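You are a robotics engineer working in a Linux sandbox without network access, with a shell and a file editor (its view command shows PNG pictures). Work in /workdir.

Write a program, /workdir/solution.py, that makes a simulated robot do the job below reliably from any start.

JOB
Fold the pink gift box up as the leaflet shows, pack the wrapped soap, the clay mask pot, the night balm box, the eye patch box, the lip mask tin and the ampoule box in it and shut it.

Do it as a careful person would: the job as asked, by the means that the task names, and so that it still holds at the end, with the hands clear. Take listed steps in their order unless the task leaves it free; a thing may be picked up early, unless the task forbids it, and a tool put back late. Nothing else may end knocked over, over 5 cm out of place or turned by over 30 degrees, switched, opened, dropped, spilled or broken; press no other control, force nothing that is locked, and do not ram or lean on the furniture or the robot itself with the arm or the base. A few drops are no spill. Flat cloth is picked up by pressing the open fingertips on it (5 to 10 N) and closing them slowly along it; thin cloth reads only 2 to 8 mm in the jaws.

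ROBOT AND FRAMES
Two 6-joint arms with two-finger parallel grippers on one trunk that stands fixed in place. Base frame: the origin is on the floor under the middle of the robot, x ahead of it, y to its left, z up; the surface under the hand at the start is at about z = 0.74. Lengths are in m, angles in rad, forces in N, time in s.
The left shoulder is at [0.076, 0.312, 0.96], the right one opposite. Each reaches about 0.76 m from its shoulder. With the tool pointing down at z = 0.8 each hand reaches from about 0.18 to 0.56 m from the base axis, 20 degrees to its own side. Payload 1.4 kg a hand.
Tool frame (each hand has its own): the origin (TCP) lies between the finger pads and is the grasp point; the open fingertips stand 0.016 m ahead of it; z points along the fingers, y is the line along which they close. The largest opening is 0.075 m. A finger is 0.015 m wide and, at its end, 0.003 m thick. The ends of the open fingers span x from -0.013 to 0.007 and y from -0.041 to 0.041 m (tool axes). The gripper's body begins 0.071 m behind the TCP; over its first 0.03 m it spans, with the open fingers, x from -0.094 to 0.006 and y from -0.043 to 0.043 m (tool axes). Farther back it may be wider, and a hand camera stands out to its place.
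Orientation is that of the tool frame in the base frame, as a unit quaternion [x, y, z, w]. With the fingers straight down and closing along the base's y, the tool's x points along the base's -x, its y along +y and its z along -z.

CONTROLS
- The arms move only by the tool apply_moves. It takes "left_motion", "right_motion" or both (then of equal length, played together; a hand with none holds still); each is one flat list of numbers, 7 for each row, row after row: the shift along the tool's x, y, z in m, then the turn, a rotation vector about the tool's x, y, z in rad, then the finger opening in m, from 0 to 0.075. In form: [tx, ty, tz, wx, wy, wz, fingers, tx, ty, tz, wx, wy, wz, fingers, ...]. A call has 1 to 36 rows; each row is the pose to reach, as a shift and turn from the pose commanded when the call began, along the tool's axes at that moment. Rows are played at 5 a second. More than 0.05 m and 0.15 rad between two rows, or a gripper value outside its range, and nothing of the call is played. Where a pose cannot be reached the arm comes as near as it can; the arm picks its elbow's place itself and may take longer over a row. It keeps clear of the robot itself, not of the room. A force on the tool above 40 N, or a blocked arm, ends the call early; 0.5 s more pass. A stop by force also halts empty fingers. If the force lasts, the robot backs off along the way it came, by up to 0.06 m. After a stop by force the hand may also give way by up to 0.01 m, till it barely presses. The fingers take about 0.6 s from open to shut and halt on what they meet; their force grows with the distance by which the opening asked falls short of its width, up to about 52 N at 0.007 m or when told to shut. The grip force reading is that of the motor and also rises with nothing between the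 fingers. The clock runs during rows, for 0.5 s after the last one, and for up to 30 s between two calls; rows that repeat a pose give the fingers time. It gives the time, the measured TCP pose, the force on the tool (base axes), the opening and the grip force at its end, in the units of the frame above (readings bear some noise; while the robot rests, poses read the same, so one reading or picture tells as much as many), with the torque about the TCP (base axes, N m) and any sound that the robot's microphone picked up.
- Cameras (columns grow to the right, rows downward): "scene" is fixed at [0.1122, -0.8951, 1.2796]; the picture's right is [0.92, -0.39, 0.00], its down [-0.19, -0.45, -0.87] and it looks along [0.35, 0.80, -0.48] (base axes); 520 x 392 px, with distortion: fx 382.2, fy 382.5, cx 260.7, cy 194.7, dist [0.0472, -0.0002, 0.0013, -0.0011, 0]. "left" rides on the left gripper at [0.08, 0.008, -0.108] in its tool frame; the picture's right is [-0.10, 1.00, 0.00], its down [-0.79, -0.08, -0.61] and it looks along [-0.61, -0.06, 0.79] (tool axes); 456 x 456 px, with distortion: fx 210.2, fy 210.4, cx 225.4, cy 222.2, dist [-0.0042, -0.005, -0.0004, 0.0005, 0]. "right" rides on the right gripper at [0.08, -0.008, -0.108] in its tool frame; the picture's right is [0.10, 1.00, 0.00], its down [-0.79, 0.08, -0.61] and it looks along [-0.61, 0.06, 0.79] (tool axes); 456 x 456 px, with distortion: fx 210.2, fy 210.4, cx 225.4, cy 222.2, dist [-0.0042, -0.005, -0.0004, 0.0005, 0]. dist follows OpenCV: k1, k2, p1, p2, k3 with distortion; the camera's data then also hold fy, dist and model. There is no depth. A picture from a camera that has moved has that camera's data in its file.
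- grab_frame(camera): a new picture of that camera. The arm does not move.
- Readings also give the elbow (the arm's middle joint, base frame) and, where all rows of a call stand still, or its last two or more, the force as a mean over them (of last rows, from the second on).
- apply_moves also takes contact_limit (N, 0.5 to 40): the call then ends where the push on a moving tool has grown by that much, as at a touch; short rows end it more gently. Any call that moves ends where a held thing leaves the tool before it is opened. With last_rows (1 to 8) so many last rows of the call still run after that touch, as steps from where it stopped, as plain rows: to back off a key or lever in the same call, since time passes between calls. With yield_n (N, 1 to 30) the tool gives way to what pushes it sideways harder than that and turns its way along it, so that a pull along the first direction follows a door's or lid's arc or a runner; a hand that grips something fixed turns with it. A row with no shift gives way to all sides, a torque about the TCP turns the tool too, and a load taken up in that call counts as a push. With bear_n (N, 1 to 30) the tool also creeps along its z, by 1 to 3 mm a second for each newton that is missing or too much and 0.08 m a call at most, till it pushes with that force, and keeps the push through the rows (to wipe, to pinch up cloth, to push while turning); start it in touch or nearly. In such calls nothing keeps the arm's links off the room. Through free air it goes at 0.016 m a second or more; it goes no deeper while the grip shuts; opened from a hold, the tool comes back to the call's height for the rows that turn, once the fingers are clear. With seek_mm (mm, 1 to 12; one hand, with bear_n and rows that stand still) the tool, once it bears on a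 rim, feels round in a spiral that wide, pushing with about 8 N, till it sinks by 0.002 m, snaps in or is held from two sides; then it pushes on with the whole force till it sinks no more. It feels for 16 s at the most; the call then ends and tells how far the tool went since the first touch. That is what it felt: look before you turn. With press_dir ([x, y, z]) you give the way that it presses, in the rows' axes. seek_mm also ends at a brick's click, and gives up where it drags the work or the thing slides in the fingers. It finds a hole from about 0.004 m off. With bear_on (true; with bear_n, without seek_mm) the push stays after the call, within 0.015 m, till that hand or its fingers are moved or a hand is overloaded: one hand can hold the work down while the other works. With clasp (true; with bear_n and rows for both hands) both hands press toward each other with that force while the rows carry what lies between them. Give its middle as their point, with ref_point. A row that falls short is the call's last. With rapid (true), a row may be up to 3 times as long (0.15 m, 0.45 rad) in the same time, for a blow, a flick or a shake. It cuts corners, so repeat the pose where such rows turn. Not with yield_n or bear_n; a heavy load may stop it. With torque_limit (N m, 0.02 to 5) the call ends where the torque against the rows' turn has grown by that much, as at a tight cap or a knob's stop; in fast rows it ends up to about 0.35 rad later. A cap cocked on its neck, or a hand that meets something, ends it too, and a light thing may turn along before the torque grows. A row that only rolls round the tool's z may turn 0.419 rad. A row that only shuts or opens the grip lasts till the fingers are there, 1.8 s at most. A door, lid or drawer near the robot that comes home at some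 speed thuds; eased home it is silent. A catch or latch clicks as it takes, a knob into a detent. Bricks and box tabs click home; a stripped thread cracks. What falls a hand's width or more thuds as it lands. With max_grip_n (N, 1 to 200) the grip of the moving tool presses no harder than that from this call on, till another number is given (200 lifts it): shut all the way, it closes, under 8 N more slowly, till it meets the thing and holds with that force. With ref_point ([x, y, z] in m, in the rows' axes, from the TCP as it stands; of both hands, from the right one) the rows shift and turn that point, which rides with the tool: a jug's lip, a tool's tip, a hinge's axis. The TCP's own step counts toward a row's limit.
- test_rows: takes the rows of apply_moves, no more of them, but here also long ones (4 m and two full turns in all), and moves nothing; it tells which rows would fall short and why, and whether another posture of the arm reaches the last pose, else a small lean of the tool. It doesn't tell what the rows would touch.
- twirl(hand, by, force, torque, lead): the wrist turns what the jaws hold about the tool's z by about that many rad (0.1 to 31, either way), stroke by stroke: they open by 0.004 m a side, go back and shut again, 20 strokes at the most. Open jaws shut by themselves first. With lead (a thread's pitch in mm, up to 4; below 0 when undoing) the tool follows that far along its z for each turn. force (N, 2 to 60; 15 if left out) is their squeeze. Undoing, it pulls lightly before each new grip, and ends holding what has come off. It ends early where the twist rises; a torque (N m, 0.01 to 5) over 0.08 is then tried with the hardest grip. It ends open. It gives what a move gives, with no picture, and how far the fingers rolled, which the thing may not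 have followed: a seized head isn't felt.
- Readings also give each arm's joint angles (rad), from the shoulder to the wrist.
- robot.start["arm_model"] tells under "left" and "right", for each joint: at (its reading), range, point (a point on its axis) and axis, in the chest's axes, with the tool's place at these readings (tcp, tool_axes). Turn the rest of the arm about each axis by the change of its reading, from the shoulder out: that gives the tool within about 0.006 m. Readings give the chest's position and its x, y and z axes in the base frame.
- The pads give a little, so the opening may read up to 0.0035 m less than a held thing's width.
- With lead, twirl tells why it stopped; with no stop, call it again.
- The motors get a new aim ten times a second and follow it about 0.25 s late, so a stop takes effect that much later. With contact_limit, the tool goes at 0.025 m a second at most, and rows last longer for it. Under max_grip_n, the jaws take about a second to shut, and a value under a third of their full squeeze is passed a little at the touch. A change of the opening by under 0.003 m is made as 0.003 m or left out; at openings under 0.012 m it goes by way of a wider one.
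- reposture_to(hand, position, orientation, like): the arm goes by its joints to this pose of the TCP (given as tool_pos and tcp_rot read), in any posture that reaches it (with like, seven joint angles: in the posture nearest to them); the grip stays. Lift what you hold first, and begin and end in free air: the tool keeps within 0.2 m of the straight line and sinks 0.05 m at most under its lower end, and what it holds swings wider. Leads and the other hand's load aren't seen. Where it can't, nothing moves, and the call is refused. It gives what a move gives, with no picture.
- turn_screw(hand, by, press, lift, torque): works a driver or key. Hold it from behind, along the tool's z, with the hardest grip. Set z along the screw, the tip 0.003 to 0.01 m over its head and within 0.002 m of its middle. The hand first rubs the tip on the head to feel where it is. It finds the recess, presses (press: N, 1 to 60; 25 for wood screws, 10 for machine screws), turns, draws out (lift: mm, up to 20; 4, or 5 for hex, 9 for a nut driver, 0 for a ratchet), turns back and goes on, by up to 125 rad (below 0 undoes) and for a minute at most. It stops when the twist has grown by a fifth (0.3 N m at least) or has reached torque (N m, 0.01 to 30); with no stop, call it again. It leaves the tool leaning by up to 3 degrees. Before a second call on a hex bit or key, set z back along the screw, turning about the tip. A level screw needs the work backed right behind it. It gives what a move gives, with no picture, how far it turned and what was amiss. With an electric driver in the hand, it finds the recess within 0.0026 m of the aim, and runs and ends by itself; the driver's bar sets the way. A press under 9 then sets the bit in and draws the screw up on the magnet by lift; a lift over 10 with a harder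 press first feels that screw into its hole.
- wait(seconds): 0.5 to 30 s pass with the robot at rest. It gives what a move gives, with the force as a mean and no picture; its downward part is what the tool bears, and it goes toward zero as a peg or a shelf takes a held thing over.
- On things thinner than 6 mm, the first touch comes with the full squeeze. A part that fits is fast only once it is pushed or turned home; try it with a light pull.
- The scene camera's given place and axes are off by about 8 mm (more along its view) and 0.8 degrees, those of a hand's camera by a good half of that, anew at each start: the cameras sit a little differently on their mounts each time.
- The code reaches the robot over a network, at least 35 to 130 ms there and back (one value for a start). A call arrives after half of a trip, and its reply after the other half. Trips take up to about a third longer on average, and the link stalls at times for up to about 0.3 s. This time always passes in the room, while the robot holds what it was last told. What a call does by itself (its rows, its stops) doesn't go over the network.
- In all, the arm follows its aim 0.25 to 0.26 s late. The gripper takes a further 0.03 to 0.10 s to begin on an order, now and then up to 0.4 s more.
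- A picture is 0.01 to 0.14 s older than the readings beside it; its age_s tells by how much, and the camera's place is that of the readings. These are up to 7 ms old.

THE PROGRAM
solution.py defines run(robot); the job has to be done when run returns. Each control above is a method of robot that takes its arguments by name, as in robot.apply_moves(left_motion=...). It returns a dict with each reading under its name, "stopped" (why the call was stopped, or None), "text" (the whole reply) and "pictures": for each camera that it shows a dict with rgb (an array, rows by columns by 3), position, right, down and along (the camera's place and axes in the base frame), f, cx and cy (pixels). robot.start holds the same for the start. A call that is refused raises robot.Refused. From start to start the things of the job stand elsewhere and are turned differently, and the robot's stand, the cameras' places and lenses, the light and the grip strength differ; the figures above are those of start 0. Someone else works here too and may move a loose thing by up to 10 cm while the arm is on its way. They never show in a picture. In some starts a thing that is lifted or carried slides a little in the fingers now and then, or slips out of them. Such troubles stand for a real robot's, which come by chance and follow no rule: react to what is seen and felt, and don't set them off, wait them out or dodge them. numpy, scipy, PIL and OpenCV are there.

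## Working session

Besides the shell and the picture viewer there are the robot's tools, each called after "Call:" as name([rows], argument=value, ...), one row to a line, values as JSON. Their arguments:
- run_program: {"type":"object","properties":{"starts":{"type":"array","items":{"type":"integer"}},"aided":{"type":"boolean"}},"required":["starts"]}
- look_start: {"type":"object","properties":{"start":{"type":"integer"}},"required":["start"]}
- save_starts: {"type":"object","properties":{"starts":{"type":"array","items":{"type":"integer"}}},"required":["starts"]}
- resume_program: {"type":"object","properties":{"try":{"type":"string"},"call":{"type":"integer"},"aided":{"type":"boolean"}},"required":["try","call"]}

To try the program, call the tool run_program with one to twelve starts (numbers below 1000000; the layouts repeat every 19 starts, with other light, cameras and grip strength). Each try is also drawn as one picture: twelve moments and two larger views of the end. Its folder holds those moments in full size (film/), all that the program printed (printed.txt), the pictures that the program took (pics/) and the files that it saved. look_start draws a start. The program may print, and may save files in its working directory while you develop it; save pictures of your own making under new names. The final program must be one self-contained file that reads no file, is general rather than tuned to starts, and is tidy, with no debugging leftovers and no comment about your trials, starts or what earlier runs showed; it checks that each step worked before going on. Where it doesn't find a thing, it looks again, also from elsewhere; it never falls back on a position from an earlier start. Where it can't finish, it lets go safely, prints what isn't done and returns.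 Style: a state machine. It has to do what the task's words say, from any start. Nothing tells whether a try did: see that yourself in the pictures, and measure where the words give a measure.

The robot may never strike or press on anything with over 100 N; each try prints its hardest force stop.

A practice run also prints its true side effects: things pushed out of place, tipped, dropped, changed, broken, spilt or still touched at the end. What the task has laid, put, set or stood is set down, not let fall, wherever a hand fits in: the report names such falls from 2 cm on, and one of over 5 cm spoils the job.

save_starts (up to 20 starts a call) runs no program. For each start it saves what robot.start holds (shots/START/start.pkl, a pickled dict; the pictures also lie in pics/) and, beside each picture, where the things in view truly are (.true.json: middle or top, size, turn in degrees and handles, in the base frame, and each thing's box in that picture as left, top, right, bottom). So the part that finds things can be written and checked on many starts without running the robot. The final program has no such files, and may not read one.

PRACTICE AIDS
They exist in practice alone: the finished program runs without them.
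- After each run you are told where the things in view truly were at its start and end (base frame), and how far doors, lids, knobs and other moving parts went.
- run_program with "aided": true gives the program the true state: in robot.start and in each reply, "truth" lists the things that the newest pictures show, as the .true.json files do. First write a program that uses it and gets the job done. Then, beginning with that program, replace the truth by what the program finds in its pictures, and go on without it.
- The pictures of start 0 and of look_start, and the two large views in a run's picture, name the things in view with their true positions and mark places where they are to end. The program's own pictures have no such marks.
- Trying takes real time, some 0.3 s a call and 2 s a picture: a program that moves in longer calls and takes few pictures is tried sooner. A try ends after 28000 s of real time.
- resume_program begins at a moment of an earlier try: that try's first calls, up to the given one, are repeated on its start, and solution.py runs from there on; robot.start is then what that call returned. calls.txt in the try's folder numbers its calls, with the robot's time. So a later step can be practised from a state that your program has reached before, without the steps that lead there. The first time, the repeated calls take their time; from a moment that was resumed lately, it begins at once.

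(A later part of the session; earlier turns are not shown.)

```bash
cd /workdir/dev && cat p5_arm.py p5_room.py p6_rig.py
```

```text
# ---------------------------------------------------------------- the arms

STIFFNESS = np.array([180.0, 330.0, 160.0, 20.0, 10.0, 10.0])      # of the joints, N m per rad
FLEX = 0.00012                          # m per N that the links give, unseen by the motors
ELBOW_RANGE = (0.6, 2.78)
SLAB = 0.185                            # low down, the hands keep ahead of the robot's base plate
BULK = np.array([[0.08, 0.0, -0.108], [-0.04, 0.05, -0.085], [-0.04, -0.05, -0.085],
                 [-0.04, 0.0, -0.17]])  # camera, ends of the fingers' rail and wrist


class Trouble(Exception):
    """A step can't be done as it was planned."""


class Halt(Trouble):
    """The robot didn't play a move to its end."""


class Arm:
    """Moves one hand along true tool poses."""

    def __init__(self, rig, hand):
        self.rig, self.hand = rig, hand
        self.kin = Kinematics(rig.robot.start, hand)
        self.aim = self.kin.home            # commanded pose, as the motors see it
        self.width = OPEN                   # commanded opening
        self.goal = self.kin.home           # true pose that was last asked for
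        self.trim = np.zeros(3)             # makes up for the joints' friction and sag
        self.mounts = []                    # fits of how the camera sits on the hand

    def get(self, name):
        return self.rig.reading[f"{self.hand}_{name}"]

    def joints(self):
        return np.array(self.get("joint angles"))[Kinematics.JOINTS]

    def read_pose(self):
        return pose(Rotation.from_quat(self.get("tcp_rot")).as_matrix(), self.get("tool_pos"))

    def error(self, q):
        """Twist from the pose that the motors tell to the true one."""
        return self.rig.estimate.arm_error(self.hand, self.kin.jacobian(q))

    def tool(self):
        T = self.read_pose()
        return twisted(T, self.error(self.joints()), T[:3, 3])

    def view(self, picture):
        """A picture of this hand's camera, placed as well as the fingers in it tell."""
        tool, width = self.read_pose(), self.get("gripper_width")
        if len(self.mounts) < 8:
            twist, share = fit_mount(picture, tool, width)
            if share > 0.7:
                self.mounts.append(twist)
        view = View(picture, self.hand)
        seat = inverse(tool) @ view.pose
        if self.mounts:
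            seat = twisted(seat, np.median(self.mounts, 0), seat[:3, 3])
        view.pose = view.given = tool @ seat
        view.pivot, view.gain = tool[:3, 3], Estimate.arm_gain(self.kin.jacobian(self.joints()))
        hide_gripper(view, tool, width)
        return view

    def reaches(self, poses, spare=0.0):
        """Whether the arm can take a pose, or each of an array of them, with room to spare."""
        poses = np.asarray(poses)
        q, (low, high) = self.kin.solve(poses), self.kin.range.T
        bulk = poses[..., :3, :3] @ BULK.T + poses[..., :3, 3:]
        clear = (bulk[..., 0, :] > SLAB + spare) | (bulk[..., 2, :] > TABLE + 0.16)
        return ((np.minimum(q - low, high - q).min(-1) > 0.08 + 5 * spare) & clear.all(-1)
                & (q[..., 2] > ELBOW_RANGE[0] + 16 * spare) & (q[..., 2] < ELBOW_RANGE[1] - 6 * spare)
                & (bulk[..., 2, :].min(-1) > TABLE + 0.035))

    def effort(self, poses):
        """How far the joints have to go to each pose."""
        return np.abs((self.kin.solve(poses) - self.joints()) * [2, 2, 2, 1, 1, 0.5]).sum(-1)

    def pressing(self, T, point, force):
        """The pose to ask for so that the tool stands at T while a force acts on it at a point."""
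        q = self.kin.solve(T)
        give = self.kin.jacobian(q).T @ np.r_[force, np.cross(point - T[:3, 3], force)] / STIFFNESS
        return self.kin.forward(q - give) @ inverse(self.kin.forward(q)) @ T

    def bear(self, T, point, force):
        """Come down to a pose in which the fingers touch, and press with that force."""
        self.move(shifted(T, 0.012 * UP), hold=1)
        self.settle()
        self.move(T, self.pressing(T, point, force * UP), step=0.005, hold=1)
        softness = (self.kin.jacobian(self.joints())[2] ** 2 / STIFFNESS).sum() + FLEX
        for _ in range(3):
            missing = force + 3 - self.get("force")[2]      # the joints' friction reads as 3 N
            if abs(missing) < 4.5:
                break
            self.trim = self.trim - UP * min(0.8 * missing * softness, 0.005)
            self.move(hold=1)

    def move(self, *path, width=None, step=0.04, turn_step=0.13, hold=0, **options):
        """Go through poses, each given alone or with a finger opening."""
        self.width = self.width if width is None else width
        rows = []
        before, opening = self.aim, self.width
        for item in path or [self.goal]:
            self.goal, self.width = item if isinstance(item, tuple) else (item, self.width)
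            error = self.error(self.kin.solve(self.goal))
            after = twisted(self.goal, np.r_[self.trim, 0, 0, 0] - error, self.goal[:3, 3])
            count = max(1, math.ceil(max(np.array(apart(before, after)) / [step, turn_step])))
            rows += [(blend(before, after, t), opening + t * (self.width - opening))
                     for t in np.arange(1, count + 1) / count]
            before, opening = after, self.width
        rows += rows[-1:] * hold
        for first in range(0, len(rows), 36):
            self.play(rows[first:first + 36], options)

    def play(self, rows, options):
        back, flat = inverse(self.aim), []
        for T, width in rows:
            D = back @ T
            flat += [*D[:3, 3], *rot_log(D[:3, :3]), min(max(width, 0.0), OPEN)]
        self.rig.call("apply_moves", **{self.hand + "_motion": [float(x) for x in flat]}, **options)
        self.aim = rows[-1][0]
        stopped = self.rig.reading["stopped"]
        if stopped or "out of reach" in self.rig.reading["text"]:
            for arm in self.rig.arms.values() if stopped else [self]:
                arm.resume()
            raise Halt(f"the {self.hand} hand was stopped: {stopped or 'out of reach'}")

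    def resume(self):
        """After a stop the command is where the hand has got to."""
        self.aim, self.goal, self.trim = self.read_pose(), self.tool(), np.zeros(3)

    def settle(self, within=0.0015):
        """In free air, take out what the tool is off its goal."""
        for _ in range(2):
            miss = self.goal[:3, 3] - self.tool()[:3, 3]
            if np.linalg.norm(miss) > 0.02:
                goal = self.goal
                self.resume()
                self.move(goal, hold=1)
            elif np.linalg.norm(miss) > within:
                self.trim = self.trim + 0.8 * miss
                self.move(hold=1)

    def travel(self, T, width=None):
        """Go to a pose by the joints, no lower than the way's lower end."""
        start, end = self.kin.solve([self.goal, T])
        lowest = min(self.goal[2, 3], T[2, 3])
        path = []
        for t in np.linspace(0, 1, int(np.abs(end - start).max() / 0.11) + 2)[1:]:
            between = self.kin.forward(start + t * (end - start))
            path.append(shifted(between, UP * max(0.0, lowest - between[2, 3])))
        self.trim = np.zeros(3)
        self.move(*path, width=width, step=0.048, turn_step=0.145, hold=1)

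    def rise(self, height, **options):
        """Go straight up, or up and in where the arm is too short, till the tip is that high."""
        way = max(TABLE + height - carry(self.goal, TIP)[2], 0.0) * UP
        inward = unit((self.kin.base - self.goal[:3, 3]) * [1, 1, 0])
        poses = [shifted(self.goal, way + k * inward) for k in np.arange(0, 0.1, 0.01)]
        if way.any():
            self.move(poses[int(np.argmax(self.reaches(poses)))], **options)

    def let_go(self):
        """From wherever the hand is, open it and draw it back."""
        for _ in range(3):
            try:
                self.resume()
                self.move(width=OPEN, hold=2, max_grip_n=200)
                self.move(shifted(self.goal, -0.02 * self.goal[:3, 2]))
                self.rise(0.09)
                return
            except Halt:
                continue


# ---------------------------------------------------------------- the table

CELL = 0.005
GRID = np.stack(np.meshgrid(np.arange(0.0, 1.0, CELL), np.arange(-1.0, 0.7, CELL), [TABLE],
                            indexing="ij"), -1)[:, :, 0]


def distances(mask):
    """For each cell of the table's map, how far it is from the nearest cell outside a mask."""
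    return cv2.distanceTransform(mask.astype(np.uint8), cv2.DIST_L2, 5) * CELL


class Room:
    """A map of where the table bears the box, and of what is in its way."""

    def __init__(self, table, things):
        self.inside, self.clear = distances(table), distances(~things)

    @staticmethod
    def least(field, T, points):
        """The least value of a map under some points, for each of some motions."""
        where = T[:, :2, :3] @ np.asarray(points).T + T[:, :2, 3:] - GRID[0, 0, :2, None]
        i, j = np.clip((where / CELL).round().astype(int), 0,
                       np.array(field.shape)[:, None] - 1).swapaxes(0, 1)
        return field[i, j].min(1)

    def bears(self, T, points, spare):
        return self.least(self.inside, T, points) > spare if len(points) else True

    def passable(self, model, now, shifts):
        """Which shifts of x, y and yaw keep the box on the table and clear of other things."""
        corners = model.corners()
        outline = np.vstack([corners, (corners + np.roll(corners, 1, 0)) / 2])
        good = np.ones(len(shifts), bool)
        for field, points, least in ((self.inside, [[0, 0, 0], [0, -0.12, 0]], 0.05),
                                     (self.clear, outline, 0.02)):
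            least = min(least, self.least(field, places(*now)[None], points)[0])
            for t in (1.0, 0.66, 0.33):
                good[good] = self.least(field, places(*(now + t * shifts[good]).T), points) >= least
        return good


# ---------------------------------------------------------------- looking and making room

GAZE = np.array([0.024, 0.0, 0.156])    # middle of what a hand's camera sees best, tool frame


def heading(degrees):
    return np.array([math.cos(math.radians(degrees)), math.sin(math.radians(degrees)), 0.0])


def upright(degrees, tip_forward=0.0):
    """Fingers down with the camera side towards a heading, or tipped away from the camera."""
    return axes(-UP, heading(degrees)) @ turn([0, 1, 0], -math.radians(tip_forward))


def places(x, y, yaw):
    """Motions on the table, as an array of poses."""
    x, y, yaw = np.broadcast_arrays(x, y, yaw)
    T = np.tile(np.eye(4), x.shape + (1, 1))
    T[..., 0, 0], T[..., 0, 1], T[..., 0, 3] = np.cos(yaw), -np.sin(yaw), x
    T[..., 1, 0], T[..., 1, 1], T[..., 1, 3] = np.sin(yaw), np.cos(yaw), y
    return T


class Rig:
    """The robot with its newest reading, and what it knows of the box and the table."""

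    def __init__(self, robot):
        self.robot, self.reading = robot, dict(robot.start)
        self.estimate, self.room = Estimate(), None
        self.arms = {hand: Arm(self, hand) for hand in HANDS}
        self.left, self.right = self.arms.values()

    def call(self, name, **arguments):
        reply = getattr(self.robot, name)(**arguments)
        self.reading = self.reading | reply
        return reply

    def picture(self, camera):
        return self.call("grab_frame", camera=camera)["pictures"][camera]

    @property
    def box(self):
        return self.estimate.box

    @property
    def place(self):
        """Motion from the box at the origin to where it stands."""
        return places(*self.estimate.mean[:3])

    @property
    def model(self):
        """The box as it is folded now, at the origin."""
        return self.box.moved(0, 0, 0)

    def view(self, camera):
        picture = self.picture(camera)
        return View(picture) if camera == "scene" else self.arms[camera].view(picture)

    def face(self, arm, point, avoid=None):
        """Bring a hand's camera over a point, or as near to that as it gets."""
        inward = unit((arm.kin.base - point) * [1, 1, 0])
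        ways = [(degrees, tip, back) for degrees in range(0, 360, 15) for tip in (0, 15, 30)
                for back in (0, 0.05, 0.1, 0.15, -0.05)]
        poses = np.array([tool_at(point + back * inward, upright(degrees, tip), GAZE)
                          for degrees, tip, back in ways])
        cost = arm.effort(poses) + [0.02 * tip + 20 * abs(back) for _, tip, back in ways]
        if avoid is not None:
            cost += 5 * np.maximum(poses[:, :3, 0] @ avoid[:3, 0], 0)
        arm.travel(poses[np.argmin(cost + 100 * ~arm.reaches(poses))], OPEN)

    def look(self, arm, at=(0.0, 0.0), groups=()):
        """Look at the box from over a point of it, and from elsewhere if that doesn't do."""
        self.estimate.loosen(0.01, *CREASES)
        for attempt in range(3):
            arm.rise(0.12)
            self.face(arm, carry(self.box.frame(), [*at, 0.0]), arm.goal if attempt else None)
            views = [self.view(arm.hand), self.view("scene")]
            if attempt == 2:
                self.estimate.find(views[1])
            if self.estimate.update(views, groups):
                return
            self.estimate.disturb(0.02)
        raise Trouble("the box isn't seen as expected")

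    def station(self, ways, footing=()):
        """See to it that the box stands where one of some ways of doing a step is in reach, and
        give its number, or None if there is no such place. A way lists (arm, poses) for the box
        at the origin; the points of footing have to lie over the table."""
        shifts = np.array(np.meshgrid(np.arange(-0.2, 0.21, 0.01), np.arange(-0.3, 0.31, 0.02),
                                      np.radians(np.arange(-60, 61, 6)))).reshape(3, -1).T
        shifts = shifts[np.argsort(np.linalg.norm(shifts * [1, 1, 0.2], axis=1))]
        for _ in range(5):
            def workable(T, spare):
                return np.array([np.all([arm.reaches(T[:, None] @ np.array(poses), spare).all(1)
                                         for arm, poses in way], 0) for way in ways]
                                ) & self.room.bears(T, footing, spare)
            here = workable(self.place[None], 0.0)[:, 0]
            if here.any():
                return int(np.argmax(here))
            now = self.estimate.mean[:3]
            goals = now + shifts[self.room.passable(self.model, now, shifts)]
            for spare in (0.015, 0.008, 0.003):
                good = workable(places(*goals.T), spare).any(0)
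                if good.any():
                    self.slide(goals[np.argmax(good)])
                    break
            else:
                break
        return None

    def slide(self, goal):
        """Move the box with two fingertips pressed on its floor."""
        now = self.estimate.mean[:3]
        count = int(np.linalg.norm((goal - now) * [1, 1, 0.2]) / 0.012) + 2
        path = places(*np.linspace(now, goal, count).T)
        options = []
        for u, degrees, tip in itertools.product((0, -0.04, 0.04), range(0, 360, 15), (0, 15, 25)):
            point = np.array([u, 0.0, TABLE + CARD])
            T = tool_at(point, upright(degrees, tip))
            options += [(arm.effort(path[0] @ T) + 30 * abs(u) + 0.1 * tip + 3 * (arm is self.left),
                         arm, point, T) for arm in self.arms.values() if arm.reaches(path @ T).all()]
        if not options:
            raise Trouble("the box's floor is out of reach")
        _, arm, point, T = min(options, key=lambda option: option[0])
        arm.rise(0.09)
        arm.travel(shifted(path[0] @ T, 0.075 * UP), OPEN)
        arm.bear(path[0] @ T, carry(path[0], point), 11)
        drag = -3.5 * (goal - now) * [1, 1, 0] / max(np.linalg.norm((goal - now)[:2]), 0.02)
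        arm.move(*[arm.pressing(P @ T, carry(P, point), 11 * UP + drag) for P in path], hold=1)
        for _ in range(2):
            miss = ((path[-1] @ T)[:3, 3] - arm.tool()[:3, 3]) * [1, 1, 0]
            if np.linalg.norm(miss) > 0.005:
                arm.trim = arm.trim + np.clip(miss, -0.015, 0.015)
                arm.move(hold=1)
        arm.trim = arm.trim * UP
        arm.move(arm.pressing(path[-1] @ T, carry(path[-1], point), 8 * UP),
                 shifted(path[-1] @ T, 0.012 * UP), step=0.008)
        self.estimate.mean[:3] = goal
        self.estimate.disturb(0.01)
        self.look(arm)
```

```bash
cd /workdir/dev && cat p7_fold.py x_dev.py y.sh
```

```text
# ---------------------------------------------------------------- folding

FORCE, BITE, BITE2 = 14, 0.004, 0.00005
PAD = 0.003                             # thickness of a fingertip


class Crease:
    """A crease of a box: a point of it, and the directions round it."""

    def __init__(self, box, name, along=0.0):
        panel = PANELS[name]
        T = box.frames()[panel.parent]
        self.point, self.length = carry(T, panel.hinge + along * panel.axis), panel.length
        self.out, self.up, self.axis = T[:3, :3] @ panel.out, T[:3, 2], T[:3, :3] @ panel.axis

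    def way(self, degrees):
        """Direction of the panel when it is folded that far."""
        return self.out * math.cos(math.radians(degrees)) + self.up * math.sin(math.radians(degrees))

    def at(self, radius, degrees):
        return self.point + radius * self.way(degrees)

    def grip(self, degrees, side):
        """Tool axes for taking the panel by its faces, over its edge."""
        return axes(-self.way(degrees), side * self.axis)


class Claw:
    """The hand as a claw: one fingertip stands on the card inside a crease, and the other takes
    the panel's edge and brings it up as the hand rolls."""

    def __init__(self, crease, side, inset):
        self.crease, self.side, self.inset = crease, side, inset
        self.foot = crease.point - (inset + PAD) * crease.out + 0.5 * CARD * UP

    def pose(self, roll, width):
        inner = [0.0015, self.side * (width / 2 + PAD), 0.016]
        return tool_at(self.foot, self.crease.grip(90 + roll, self.side), inner)

    def poses(self, roll):
        """The farthest poses of a stroke."""
        return [self.pose(0, OPEN), shifted(self.pose(0, OPEN), 0.07 * UP),
                self.pose(roll, 0.06), self.pose(roll, 0.025)]

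    def support(self, roll):
        """Where the table bears the hand: on both fingertips till it rolls."""
        return self.foot + self.crease.out * 0.037 * np.clip((1 - roll) / 3, 0, 1)

    def loaded(self, arm, roll, width, force):
        return arm.pressing(self.pose(roll, width), self.support(roll), force * UP)

    def steepness(self, roll, first, angle):
        """The panel's angle less the roll, if its edge stays on the finger from a first roll on."""
        length = self.crease.length
        rise = self.inset * (math.sin(math.radians(roll)) - math.sin(math.radians(first)))
        share = math.sin(math.radians(min(angle - first, 90))) + rise / length
        return min(math.degrees(math.asin(min(share, 1))), max(angle - first, 55))

    def width_for(self, roll, degrees):
        """The opening at which the outer finger holds the panel at an angle."""
        angle, roll = math.radians(degrees), math.radians(roll)
        if angle < roll + math.pi / 2:
            return self.inset * math.cos(roll) + self.crease.length * math.cos(angle - roll)
        return (self.inset + PAD) * math.sin(angle) / math.sin(angle - roll) - PAD

    def stop(self, roll):
        """The angle at which the panel meets the inner finger."""
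        share = (self.inset - 0.003) * math.cos(math.radians(roll)) / self.crease.length
        return 88 + roll + math.degrees(math.asin(min(share, 1)))


def over_fold(rest):
    """How far a crease has to be folded to stay at an angle when let go."""
    return rest / 0.68 + 20


def claw_stroke(rig, name, target, along=0.0):
    """Raise a panel that lies on the table by one stroke, to a target angle at the most."""
    arm, angle = rig.right, rig.estimate.angle(name)
    crease = Crease(rig.model, name, along)
    reach = crease.length * math.cos(math.radians(angle))
    inset = min(OPEN - 0.006 - reach, 0.055)
    footing = [crease.at(-inset - 0.012, 0), crease.at(reach + 0.012 if angle < 9 else -inset, 0)]
    for least in (32, 26) if angle < 9 else (44, 38, 32) if angle < 38 else (28, 22):
        way = rig.station([[(arm, Claw(crease, side, inset).poses(least))] for side in (1, -1)],
                          footing)
        if way is not None:
            break
    else:
        raise Trouble(f"there is no room to bring the {name} panel within reach")
    claw = Claw(Crease(rig.box, name, along), (1, -1)[way], inset)
    roll = max(r for r in range(least, 35 if angle < 3 or angle > 60 else 51)
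               if r == least or arm.reaches(claw.poses(r)).all())
    first = -2 if angle < 9 else 1 if angle < 16 else 4
    force = FORCE

    def grasp(roll, width):
        return claw.loaded(arm, roll, width, force), width
    rolls = np.linspace(first, roll, int((roll - first) / 8) + 2)
    widths = [claw.width_for(r, r + claw.steepness(r, first, angle)) - BITE - BITE2 * (r - first)
              for r in rolls]
    arm.rise(0.08)
    arm.travel(shifted(claw.pose(first, OPEN), 0.07 * UP), OPEN)
    arm.bear(claw.pose(first, OPEN), claw.support(first), force)
    arm.move(grasp(first, widths[0]), step=0.002, hold=1, max_grip_n=14)
    arm.move(*map(grasp, rolls[1:], widths[1:]), turn_step=0.149)
    if claw.steepness(roll, first, angle) > 45:
        shut = min(claw.width_for(roll, min(target, claw.stop(roll))), widths[-1])
        arm.move(grasp(roll, shut), step=0.002, hold=6)
    width = arm.get("gripper_width")
    arm.width = min(width + 0.006, OPEN)
    arm.move((claw.loaded(arm, roll, width, 8), arm.width),
             (claw.loaded(arm, 0.7 * roll, OPEN, 8), OPEN), claw.loaded(arm, 8, OPEN, 6),
             shifted(claw.pose(6, OPEN), 0.012 * UP), shifted(claw.pose(0, OPEN), 0.075 * UP),
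             step=0.015, max_grip_n=200)


def fold_flat(rig, name, goal, along=0.0, at=(0.0, 0.0)):
    """Fold a panel up from the table till it stays at about the goal angle."""
    target = over_fold(goal)
    for _ in range(10):
        angle = rig.estimate.angle(name)
        if angle > goal - 5:
            return
        try:
            claw_stroke(rig, name, target, along)
        except Halt:
            rig.right.let_go()
        rig.estimate.disturb(0.01)
        rig.look(rig.right, at, [choices(**{name: (max(angle - 10, 0), min(2 * angle + 50, 110))})])
        if angle > 60:
            target = min(target + goal - rig.estimate.angle(name), 172)
    raise Trouble(f"the {name} panel doesn't stay up")


# ---- development harness
import pickle, os, copy, time
np.set_printoptions(linewidth=220,suppress=True,precision=3)
INRUN='runs' in os.getcwd()
LOG=open('log.txt','w') if INRUN else None
ST=int(os.getcwd().split('start')[-1].split('_')[0]) if INRUN else 0
NAMES={'right side':'near','left side':'far','front wall':'front','wall top':'top','inner wall':'inner','back wall':'back','lid':'lid','lid flap':'flap','right lid wing':'near wing','left lid wing':'far wing','right front ear':'near front ear','left front ear':'far front ear','right back ear':'near back ear','left back ear':'far back ear'}
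class D:
    n=0; log={}; T={}; fresh=[]; tag=''
def say(*a): print(f'#{D.n}',*a,file=LOG,flush=True)
_call=Rig.call
def _note(rig,r):
    if r.get('truth'): D.fresh=[t['name'].replace('pink gift box ','') for t in r['truth']]
    for t in r.get('truth') or []: D.T[t['name'].replace('pink gift box ','')]=t
    D.log[D.n]=dict(last={k:v for k,v in rig.reading.items() if k not in('pictures','truth','arm_model')},T=dict(D.T),fresh=list(D.fresh),pics=dict(r.get('pictures') or {}),tag=D.tag,aim={h:a.aim for h,a in rig.arms.items()},mem={'tag':D.tag})
def _logged(rig,name,**kw):
    r=_call(rig,name,**kw); D.n+=1; _note(rig,r)
    if name!='grab_frame':
        import inspect
        who=[f.function for f in inspect.stack(0)[1:7] if f.function not in('play','move','call','main','run','<module>')][:2]
        for h in HANDS:
            if h+'_motion' in kw: st(rig.arms[h],'  '+'<'.join(who))
    if name=='apply_moves' and 'out of reach' in r['text']: say('SHORT',[x for x in r['text'].split('\n') if 'out of reach' in x][0][55:])
    if r.get('stopped'): say('STOP',r['stopped'][:110])
    for k,v in r.items():
        if v and ('sound' in k or 'hear' in k): say('SOUND',v)
    return r
Rig.call=_logged
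def truebox():
    b=D.T['pink gift box']; return Box(b['centre'][0],b['centre'][1],np.radians((b['yaw']+360)%360-180),{v:np.radians(D.T[k]['now']) for k,v in NAMES.items() if k in D.T})
def short(n): return ''.join(w[0] if i or ' ' in n else w for i,w in enumerate(n.split()))
def truth():
    if 'pink gift box' not in D.T: return ''
    b=D.T['pink gift box']
    return f"[{b['centre'][0]*1000:.0f} {b['centre'][1]*1000:.0f} {(b['centre'][2]-0.741)*1000:.0f} y{(b['yaw']+360)%360-180:.0f} t{b['tilt']}] "+' '.join(f"{short(v)}={D.T[k]['now']:.0f}" for k,v in NAMES.items() if k in D.fresh and abs(D.T[k]['now'])>0.7)
def st(arm,tag=''):
    T=arm.tool(); say(tag,arm.hand[0],'tip',((carry(T,TIP)-[0,0,TABLE])*1000).round().astype(int),'err',((carry(T,TIP)-carry(arm.goal,TIP))*1000).round().astype(int),f"w {arm.get('gripper_width')*1000:.1f} g {arm.get('grip_force'):.0f} F",np.round(arm.get('force')).astype(int),truth())
def snap(rig,extra=None):
    """remember the program's state at this call, for resuming"""
    robot=rig.robot; rig.robot=None; D.log[D.n]['state']=pickle.dumps((rig,extra)); rig.robot=robot; say('SNAP')
def run(robot):
    extra=None
    if globals().get('RESUME'):
        L=pickle.load(open(f'/workdir/runs/{RESUME[0]}/log.pkl','rb')); D.n=RESUME[1]; e=L[D.n]; D.T=dict(e['T']); D.fresh=e['fresh']
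        D.log={0:L[0],D.n:e}; rig,extra=Unpick(e['state']); rig.robot=robot
    else:
        rig=Rig(robot); _note(rig,robot.start); D.log[0]['start']={k:v for k,v in robot.start.items() if k!='pictures'}
    try: main(rig) if extra is None else main(rig,extra)
    except Trouble as e: say('TROUBLE',e)
    finally: pickle.dump(D.log,open('log.pkl','wb'))
import io
class _P(pickle.Pickler):
    def persistent_id(s,o): return o.__name__ if isinstance(o,type) and globals().get(o.__name__) is o and o.__module__==__name__ else None
class _U(pickle.Unpickler):
    def persistent_load(s,i): return globals()[i]
def Pick(o):
    f=io.BytesIO(); _P(f).dump(o); return f.getvalue()
def Unpick(b): return _U(io.BytesIO(b)).load()
def snap(rig,extra=None):
    robot=rig.robot; rig.robot=None; D.log[D.n]['state']=Pick((rig,extra)); rig.robot=robot; say('SNAP')
def lean(heading,tilt,roll=0):
    h=np.radians(heading); t=np.radians(tilt); d=np.array([np.cos(h),np.sin(h),0])
    return axes(d*np.sin(t)-UP*np.cos(t),-d*np.cos(t)-UP*np.sin(t))@turn(UP,np.radians(roll))

XE=[.235,.28,.25,.2,.238,.229,.198,.226,.34,.24,.308,.244,.247,.25,.238,.34,.244,.247,.177]
XL=[.623,.668,.65,.6,.65,.62,.59,.62,.76,.638,.73,.614,.67,.7,.63,.705,.656,.63,.583]
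ITEMS=['wrapped soap','clay mask pot','night balm box','eye patch box','lip mask tin','ampoule box']
def stub_room(rig):
    import json,glob
    T={}
    for f in glob.glob(f'/workdir/shots/{ST%19}/pics/*.true.json'):
        d=json.load(open(f)); d=d if isinstance(d,list) else d.get('things',d)
        for t in d: T[t['name']]=t
    x,y=GRID[...,0],GRID[...,1]; b=rig.box
    table=(x>XE[ST%19])&(y>b.y-0.45); things=(x>XL[ST%19])|(x<0.17)
    for n in ITEMS:
        if n in T: things|=np.hypot(x-T[n]['centre'][0],y-T[n]['centre'][1])<0.065
    rig.room=Room(table,things)
def begin(rig):
    v=View(rig.robot.start['pictures']['scene']); rig.estimate.find(v); rig.estimate.update([v]); stub_room(rig); rig.look(rig.right)
_update=Estimate.update
def _logged_update(E,views,groups=()):
    before=Pick((E,[(v.camera,v.given,v.pivot,v.gain,v.free>0) for v in views],list(groups))); t=time.time()
    ok=_update(E,views,groups); D.log[D.n].setdefault('updates',[]).append(before); o=''
    if 'pink gift box' in D.T:
        b=truebox(); c=carry(E.box.frame(),[0,0.002,0]); o=f"err {np.array([(c[0]-b.x)*1000,(c[1]-b.y)*1000,np.degrees(E.mean[2]-b.yaw)]).round(1)} "
        o+=' '.join(f"{short(v)} {E.angle(v):.0f}/{D.T[k]['now']:.0f}{'' if k in D.fresh else '?'}" if k in D.T else f"{short(v)} {E.angle(v):.0f}/-" for k,v in NAMES.items() if abs(E.angle(v))>2.5 or abs(D.T.get(k,{}).get('now',0))>2.5)
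    say('LOOK',ok,f'{E.agreement:.2f} at {E.mean[0]:.3f} {E.mean[1]:.3f} {np.degrees(E.mean[2]):.0f}',o,f'{time.time()-t:.1f}s')
    return ok
Estimate.update=_logged_update
#!/bin/bash
# usage: y.sh < experiment  (all tidy parts + harness + main(rig))
cd /workdir; cat dev/p[1-9]*_*.py dev/x_dev.py - > solution.py; python3 -m py_compile solution.py
```

```bash
cd /workdir/dev && cat p3_see.py p4_know.py
```

```text
# ---------------------------------------------------------------- pictures

PINK = 0.13                             # card is pinker than this, the table and greys are not
PINK_STEP = 0.55                        # from the table to the card
CORNER_SPLITS = np.cumsum([len(panel.corners) for panel in PANELS.values()])[:-1]


class View:
    """A picture with its camera."""

    def __init__(self, picture, camera="scene"):
        self.camera, self.gain = camera, np.eye(6)      # how the estimated errors move the camera
        R = np.column_stack([picture["right"], picture["down"], picture["along"]])
        self.pose = pose(Rotation.from_matrix(R).as_matrix(), picture["position"])
        self.given = self.pose
        self.pivot = self.pose[:3, 3]       # the point about which the pose is in doubt
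        self.focal = np.array([picture["f"], picture.get("fy", picture["f"])])
        self.centre = np.array([picture["cx"], picture["cy"]])
        self.dist = np.array(picture.get("dist", np.zeros(5)), float)
        self.rgb = np.asarray(picture["rgb"])[..., :3]
        logs = np.log(cv2.GaussianBlur(self.rgb.astype(np.float32), (0, 0), 0.7) + 4)
        self.light = logs.mean(2)
        self.pink = logs[..., 0] + logs[..., 2] - 2 * logs[..., 1]
        self.free = np.ones(self.light.shape, np.float32)   # 0 where the robot is in the way
        self.votes = None

    def hide(self, points, margin):
        """Leave out the part of the picture that a convex body covers."""
        hull = cv2.convexHull(self.project(points).round().astype(np.int32))
        cv2.fillConvexPoly(self.free, hull, 0)
        cv2.polylines(self.free, [hull], True, 0, 2 * margin)

    def project(self, points):
        local = (np.asarray(points, float) - self.pose[:3, 3]) @ self.pose[:3, :3]
        depth = np.maximum(local[..., 2], 0.01)
        x, y = local[..., 0] / depth, local[..., 1] / depth
        k1, k2, p1, p2, _ = self.dist
        r2 = np.minimum(x * x + y * y, 2.5)
        grow = 1 + k1 * r2 + k2 * r2 * r2
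        bent = np.stack([x * grow + 2 * p1 * x * y + p2 * (r2 + 2 * x * x),
                         y * grow + 2 * p2 * x * y + p1 * (r2 + 2 * y * y)], -1)
        return bent * self.focal + self.centre

    def rays(self, pixels):
        (fx, fy), (cx, cy) = self.focal, self.centre
        flat = cv2.undistortPoints(np.asarray(pixels, float).reshape(-1, 1, 2),
                                   np.array([[fx, 0, cx], [0, fy, cy], [0, 0, 1]]), self.dist)
        return np.c_[flat[:, 0], np.ones(len(flat))] @ self.pose[:3, :3].T

    def slope(self, points, normals):
        """How far each point moves along a picture direction for a step along x, y, z."""
        local = (points - self.pose[:3, 3]) @ self.pose[:3, :3]
        across = normals * self.focal / local[:, 2:]
        along = -(across * local[:, :2]).sum(1) / local[:, 2]
        return np.c_[across, along] @ self.pose[:3, :3].T

    def cover(self, box):
        """How well the box covers what is pink, and leaves the table bare."""
        if self.votes is None:
            votes = np.interp(self.pink, [-0.15, -0.07, 0.14, 0.24], [-1, -0.3, -0.3, 1])
            self.votes = (votes * self.free)[::2, ::2].astype(np.float32)
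        mask = np.zeros(self.votes.shape, np.uint8)
        corners = (self.project(box.corners()) * 4).round().astype(np.int32)
        for polygon in np.split(corners, CORNER_SPLITS):
            cv2.fillConvexPoly(mask, polygon, 1, shift=3)
        return float(self.votes[mask > 0].sum())

    def correct(self, twist):
        self.pose = twisted(self.given, twist, self.pivot)

    @staticmethod
    def read(image, pixels):
        """Values of an image at pixels; 0 outside of it."""
        where = np.asarray(pixels, np.float32)
        flat = where.reshape(-1, 2)
        flat = np.vstack([flat, np.zeros((-len(flat) % 1024 or 1024, 2), np.float32)])
        values = cv2.remap(image, flat.reshape(-1, 1024, 2), None, cv2.INTER_LINEAR)
        return values.ravel()[:where.size // 2].reshape(where.shape[:-1])

    def across(self, image, pixels, normals, offsets):
        """Profiles of an image across edges, smoothed along them."""
        lines = pixels[:, None] + offsets[None, :, None] * normals[:, None]
        beside = normals[:, None, ::-1] * [1, -1]
        return sum(self.read(image, lines + k * beside) for k in (-1.5, 0, 1.5)) / 3


def spaced(a, b, spacing=0.006):
    count = int(np.linalg.norm(b - a) / spacing)
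    return [a + (b - a) * (i + 1) / (count + 1) for i in range(count)]


def blank_marks():
    """Points round each panel, and points on the creases and slits, which show as lines while
    the card is flat there. For each: its panel, the panel across the line or -1, its place in
    the flat blank and its outward direction."""
    names, marks = list(PANELS), []
    for k, (name, panel) in enumerate(PANELS.items()):
        for a, b, n in zip(panel.corners, np.roll(panel.corners, -1, 0), panel.normals):
            marks += [(k, -1, p, n) for p in spaced(a, b)]
            if name not in ("floor", "top", "inner") and n @ panel.out < -0.99:
                marks += [(k, names.index(panel.parent), p, n) for p in spaced(a, b)]
            elif "ear" in name and n[0] * a[0] < -0.09:
                marks += [(k, names.index(name.split()[1]), p + 0.00075 * n, n)
                          for p in spaced(a, b, 0.004)]
    return [np.array(column) for column in zip(*marks)]


MARKS = blank_marks()


class Edges:
    """The box's edges and lines as a camera should see them."""

    def __init__(self, view, box):
        frames = box.frames()
        owner, other, flat, outward = MARKS
        placed = np.array(list(frames.values()))
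        T, line = placed[owner], other >= 0
        points = np.einsum("nij,nj->ni", T[:, :3, :3], flat) + T[:, :3, 3]
        outward, faces = np.einsum("nij,nj->ni", T[:, :3, :3], outward), T[:, :3, 2]
        pixels = view.project(points)
        along = view.project(points + 0.001 * np.cross(faces, outward)) - pixels
        normals = along[:, ::-1] * [1, -1] / (np.linalg.norm(along, axis=1)[:, None] + 1e-9)
        slope = view.slope(points, normals)
        sign = np.where((slope * outward).sum(1) < 0, -1, 1)[:, None]
        normals, slope = normals * sign, slope * sign
        side = np.where(line[:, None], view.pose[:3, 3] - points, slope)
        points = points + 0.5 * CARD * faces * np.sign((side * faces).sum(1))[:, None]
        seen = ((view.read(view.free, pixels) > 0.99) & (np.linalg.norm(along, axis=1) > 0.08)
                & ((points - view.pose[:3, 3]) @ view.pose[:3, 2] > 0.03)
                & (~line | (np.abs(T - placed[other]).max((1, 2)) < 0.08)))
        owner, other, line = owner[seen], other[seen], line[seen]
        points, pixels, normals = points[seen], pixels[seen], normals[seen]
        inner, outer, beyond = (
            first_hit(frames, view.pose[:3, 3], view.rays(pixels + k * normals))
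            if len(pixels) else owner for k in (-1.5, 1.5, 5.0))
        level = (outer >= 0) & (np.abs((placed[outer, :3, 2] * placed[owner, :3, 2]).sum(1)) > 0.95)
        keep = np.where(line, beyond == other,
                        (inner == owner) & ~level & ((outer < 0) == (beyond < 0)))
        self.owner, self.points, self.normals = owner[keep], points[keep], normals[keep]
        self.line, self.outline = line[keep], (~line & (outer < 0))[keep]
        self.view, self.frames, self.pixels = view, frames, view.project(self.points)

    def strengths(self, reach):
        """How much the picture looks like each edge, at offsets up to reach pixels."""
        view = self.view
        offsets = np.arange(-reach - 4, reach + 4.1, 0.5)
        pink, light, free = (view.across(image, self.pixels, self.normals, offsets)
                             for image in (view.pink, view.light, view.free))
        count = len(offsets) - 16

        def near(values, first, last):
            return sum(values[:, 8 + k:8 + k + count] for k in range(first, last + 1)) / (
                last - first + 1)
        inside, outside = near(pink, -6, -2), near(pink, 2, 6)
        outline = (near(pink, -4, -1) - near(pink, 1, 4)) / PINK_STEP
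        outline *= (inside > PINK) & (outside < PINK)
        outline *= near(light, 2, 6) > near(light, -6, -2) - 0.45
        step = [near(v, -3, -1) - near(v, 1, 3) - (near(v, -6, -4) - near(v, -3, -1)
                + near(v, 1, 3) - near(v, 4, 6)) * 2 / 3 for v in (light, pink)]
        fold = np.minimum(np.hypot(step[0] / 0.2, step[1] / 0.4), 1.2)
        line = np.tanh((near(light, -8, -5) + near(light, 5, 8) - 2 * near(light, -2, 2)) / 0.12)
        on_card = np.minimum(inside, outside) > PINK
        strength = np.where(self.outline[:, None], outline,
                            np.where(self.line[:, None], line, fold) * on_card)
        return offsets[8:-8], strength * (near(free, -8, 8) > 0.99)

    def match(self, reach):
        """For each edge the offset at which the picture shows it, and how surely."""
        offsets, strength = self.strengths(reach)
        best = np.argmax(strength * np.exp(-0.5 * (offsets / reach) ** 2), 1)
        rows = np.arange(len(best))
        for _ in range(2):
            best = np.clip(best, 1, len(offsets) - 2)
            best += np.argmax([strength[rows, best + k] for k in (-1, 0, 1)], 0) - 1
        best = np.clip(best, 1, len(offsets) - 2)
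        a, b, c = (strength[rows, best + k] for k in (-1, 0, 1))
        peak = np.clip(0.5 * (a - c) / np.minimum(a - 2 * b + c, -1e-6), -1, 1)
        sure = np.clip((b - 0.25) / 0.3, 0, 1) * np.where(self.outline, 1.0, 0.5)
        return offsets[best] + 0.5 * peak, sure

    def evidence(self):
        """How well the edges are borne out where they are expected."""
        best = np.clip(self.strengths(2)[1].max(1, initial=0), 0, 1)
        return float((best - 0.3)[~self.line].sum())

    def slopes(self, box, creases):
        """How the edges move in the picture with the box's x, y, yaw and creases,
        and with the camera."""
        slope = self.view.slope(self.points, self.normals)
        columns = [slope[:, 0], slope[:, 1],
                   np.cross(self.points - [box.x, box.y, 0], slope)[:, 2]]
        for name in creases:
            T, panel = self.frames[name], PANELS[name]
            moves = CARRIES[name][self.owner]
            lever = np.cross(self.points - carry(T, panel.hinge), slope)
            columns.append(moves * (lever @ (T[:3, :3] @ panel.axis)))
        return np.column_stack(columns), -np.c_[slope, np.cross(self.points - self.view.pivot, slope)]


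def robust_step(J, miss, sure, prior, offset, reach):
    """Least-squares step that heeds stray matches less and less."""
    step = np.zeros(len(prior))
    for scale in np.geomspace(reach, max(0.2 * reach, 0.7), 5):
        weight = sure / (1 + ((miss - J @ step) / scale) ** 2) ** 2
        normal = (J.T * weight) @ J + prior
        step = np.linalg.solve(normal, J.T @ (weight * miss) - prior @ offset)
    return step, normal, weight


def finger_outline(width):
    """The fingers' outline as the hand's camera sees it: points in the tool frame, the
    direction of the outline there, and on which side the background is."""
    outer, inner = np.arange(0.009, -0.05, -0.004), np.arange(0.009, -0.03, -0.004)
    thick = np.interp(-outer, [-0.0098, 0.0135, 0.05], [0.002, 0.0061, 0.0211])
    pad = np.interp(-inner, [-0.0098, 0.002, 0.03], [-0.0004, -0.0002, 0.0017])
    lines, sides = [], []
    for s in (1, -1):
        lines += [np.c_[np.full(len(outer), 0.007), s * (width / 2 + thick), outer],
                  np.c_[0.93 * inner - 0.0163, s * (width / 2 + pad), inner]]
        sides += [s] * len(outer) + [-s] * len(inner)
    return np.vstack(lines), np.vstack([np.gradient(a, axis=0) for a in lines]), np.array(sides)


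def fit_mount(picture, tool, width):
    """How the camera truly sits on the hand, from the fingers in its picture: a twist in the
    tool frame, and the share of their outline that was found."""
    view = View(picture)
    view.pose = view.given = inverse(tool) @ view.pose
    view.pivot = view.given[:3, 3]
    bright = np.exp(view.light / 2)
    points, along, sides = finger_outline(width)
    prior, twist = np.diag(np.repeat([0.004, 0.007], 3) ** -2.0), np.zeros(6)
    for reach in (18, 10, 6, 3, 3):
        pixels = view.project(points)
        normals = (view.project(points + 0.1 * along) - pixels)[:, ::-1] * [1, -1]
        normals *= (np.sign(normals[:, 0]) * sides / np.linalg.norm(normals, axis=1))[:, None]
        offsets = np.arange(-reach - 2, reach + 2.1, 0.25)
        line = view.across(bright, pixels, normals, offsets)
        rise = line[:, 16:] + line[:, 12:-4] - line[:, 4:-12] - line[:, :-16]
        slope = view.slope(points, normals)
        step, _, weight = robust_step(
            -np.c_[slope, np.cross(points - view.pivot, slope)], offsets[8:-8][rise.argmax(1)],
            np.clip(rise.max(1) / 3 - 0.3, 0, 1), prior, twist, reach)
        twist += step
        view.correct(twist)
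    return twist, float(weight.mean())


def hide_gripper(view, tool, width):
    """Leave a hand's own gripper out of its camera's picture."""
    for s in (1, -1):
        finger = np.array([[0.007, 0.002, 0.016], [-0.004, -0.001, 0.016], [0.007, 0.024, -0.056],
                           [-0.05, 0.0, -0.035], [0.007, 0.0, -0.056]])
        view.hide(carry(tool, (finger + [0, width / 2, 0]) * [1, s, 1]), 4)
    view.hide(carry(tool, [[0.007, y, z] for y in (-0.2, 0.2) for z in (-0.055, -0.13)]), 4)


# ---------------------------------------------------------------- what is known

SLOT = {name: k for k, name in enumerate(["x", "y", "yaw"] + CREASES)}
OWN = len(SLOT)
ERRORS = {"left": slice(OWN, OWN + 9), "right": slice(OWN + 9, OWN + 18),
          "scene": slice(OWN + 18, OWN + 24)}
VIEW_DOUBT = np.repeat([0.0012, 0.005], 3)      # what is left of a camera's error in each picture


def choices(step=4.0, **ranges):
    """All the ways that creases may stand, from ranges in degrees."""
    found = [{}]
    for name, (low, high) in ranges.items():
        angles = np.radians(np.linspace(low, high, int((high - low) / step) + 2))
        found = [folds | {name.replace("_", " "): angle} for folds in found for angle in angles]
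    return found


class Estimate:
    """The box's place and creases, each arm's errors (offsets of its joints and its base) and
    the error of the scene camera's pose, with their covariance."""

    def __init__(self):
        arm = np.diag(np.r_[np.radians([0.5, 0.4, 0.4, 3.0, 1.8, 1.8]), 0.004, 0.004, 0.004])
        arm[6, 3] = 0.25 * arm[3, 3]        # the wrist's offset is made up for at the base
        self.mean = np.zeros(OWN + 24)
        self.cov = block_diag(np.eye(3), 1e-5 * np.eye(OWN - 3), arm @ arm.T, arm @ arm.T,
                              np.diag(np.repeat([0.008, 0.014], 3) ** 2))

    @staticmethod
    def box_of(state):
        return Box(*state[:3], dict(zip(CREASES, state[3:OWN])))

    @property
    def box(self):
        return self.box_of(self.mean)

    def angle(self, crease):
        return math.degrees(self.mean[SLOT[crease]])

    def doubt(self, name):
        return math.sqrt(self.cov[SLOT[name], SLOT[name]])

    def assume(self, name, value, doubt):
        k = SLOT[name]
        self.cov[k], self.cov[:, k] = 0, 0
        self.mean[k], self.cov[k, k] = value, doubt ** 2

    def loosen(self, doubt, *names):
        for name in names:
            self.cov[SLOT[name], SLOT[name]] += doubt ** 2

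    def disturb(self, doubt):
        """The box may have moved by about that much."""
        self.loosen(doubt, "x", "y")
        self.loosen(5 * doubt, "yaw")

    def place(self, box, doubt):
        for name, value, scale in (("x", box.x, 1), ("y", box.y, 1), ("yaw", box.yaw, 5)):
            self.assume(name, value, scale * doubt)

    @staticmethod
    def arm_gain(J):
        """How an arm's errors move its tool."""
        return np.c_[J, np.eye(6)[:, :3]]

    def arm_error(self, hand, J):
        return self.arm_gain(J) @ self.mean[ERRORS[hand]]

    def search(self, views, box, reach, groups=()):
        """Slide and turn the box, and try the creases' choices, till it covers the pink best."""
        def cover(box):
            return sum(view.cover(box) for view in views)
        for step in np.geomspace(max(reach / 2, 0.004), 0.002, 4):
            for group in groups if step > 0.003 else ():
                box = max((box.folded(folds) for folds in group), key=cover)
            best = cover(box)
            for _ in range(8):
                moves = [box.moved(box.x + dx, box.y + dy, box.yaw + 6 * da) for dx, dy, da
                         in step * np.vstack([np.eye(3), -np.eye(3)])]
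                moves += [box.turned(side * 6 * step, [0, v, 0])
                          for side in (1, -1) for v in (0.12, -0.15)]
                scores = [cover(moved) for moved in moves]
                if max(scores) <= best:
                    break
                box, best = moves[int(np.argmax(scores))], max(scores)
        return box

    def refine(self, views, state, reaches, without=()):
        """Fit everything to the edges in the pictures, from a first guess. It gives the state
        with each view's own error, its information, and each view's matches."""
        size = len(self.mean)
        prior = block_diag(np.linalg.inv(self.cov), *[np.diag(VIEW_DOUBT ** -2.0)] * len(views))
        centre = np.r_[self.mean, np.zeros(6 * len(views))]
        state = np.r_[state, centre[len(state):]]
        left_out = sum((CARRIES[name] for name in without), np.zeros(len(PANELS), int)) > 0
        gains = [np.zeros((6, len(state))) for _ in views]
        for k, (view, gain) in enumerate(zip(views, gains)):
            gain[:, ERRORS[view.camera]] = view.gain
            gain[:, size + 6 * k:size + 6 * k + 6] = np.eye(6)
        for reach in reaches:
            box, rows, misses, weights, edges = self.box_of(state), [], [], [], []
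            for view, gain in zip(views, gains):
                view.correct(gain @ state)
                seen = Edges(view, box)
                miss, sure = seen.match(reach)
                own, camera = seen.slopes(box, CREASES)
                row = camera @ gain
                row[:, :OWN] = own
                rows.append(row)
                misses.append(miss)
                weights.append(0.5 * sure * ~left_out[seen.owner] * (~seen.line | (reach < 9)))
                edges.append(seen)
            step, information, weight = robust_step(
                np.vstack(rows), np.concatenate(misses), np.concatenate(weights),
                prior, state - centre, reach)
            state = state + step
        for view, gain in zip(views, gains):
            view.correct(gain @ state)
        found = 2 * weight[np.concatenate([seen.outline for seen in edges])]
        return state, information, found

    def update(self, views, groups=()):
        """Take in new pictures; each group lists the ways that some creases may stand now.
        It tells whether the pictures bear the box out, and only then keeps what they show."""
        for view in views:
            view.correct(view.gain @ self.mean[ERRORS[view.camera]])
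        box = self.search(views, self.box, 2 * self.doubt("x"), groups)
        loose = [name for group in groups for name in group[0]]
        for name in loose:
            self.assume(name, box.folds[name], 0.15)
        state = np.r_[box.x, box.y, box.yaw, self.mean[3:]]
        unsure = any(np.diag(self.cov)[ERRORS[view.camera]][3] > 4e-4 for view in views)
        state = self.refine(views, state, (24, 17, 12, 8, 5) if unsure else (10, 7, 5), loose)[0]
        for group in groups:
            box = self.box_of(state)
            boxes = sorted((box.folded(folds) for folds in group),
                           key=lambda box: -sum(view.cover(box) for view in views))[:40]
            box = max(boxes, key=lambda box: sum(
                Edges(view, box).evidence() + view.cover(box) / 12 for view in views))
            for name in group[0]:
                state[SLOT[name]] = self.mean[SLOT[name]] = box.folds[name]
        state, information, found = self.refine(views, state, (5, 4, 3, 3))
        self.agreement = found.sum() / (len(found) + 10)
        if self.agreement < 0.4:
            return False
        size = len(self.mean)
        self.mean, self.cov = state[:size], np.linalg.inv(information)[:size, :size]
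        return True

    def find(self, view):
        """Look for the box anywhere on the table, in the scene picture."""
        view.correct(self.mean[ERRORS["scene"]])
        x, y = np.meshgrid(np.arange(0.1, 0.85, 0.005), np.arange(-0.8, 0.5, 0.005))
        pink = view.read(view.pink, view.project(np.stack([x, y, np.full(x.shape, TABLE)], -1)))
        count, labels, stats, _ = cv2.connectedComponentsWithStats(
            cv2.erode((pink > 0.2).astype(np.uint8), np.ones((3, 3))))
        if count < 2:
            return False
        blob = labels == 1 + np.argmax(stats[1:, cv2.CC_STAT_AREA])
        middle = self.box.moved(0, 0, 0).corners().mean(0)
        boxes = []
        for yaw in np.radians(np.arange(-180, 180, 15)):
            off = turn(UP, yaw) @ middle
            boxes.append(self.box.moved(x[blob].mean() - off[0], y[blob].mean() - off[1], yaw))
        boxes = sorted(boxes, key=view.cover)[-8:]
        self.place(max((self.search([view], box, 0.05) for box in boxes), key=view.cover), 0.02)
        return True
```

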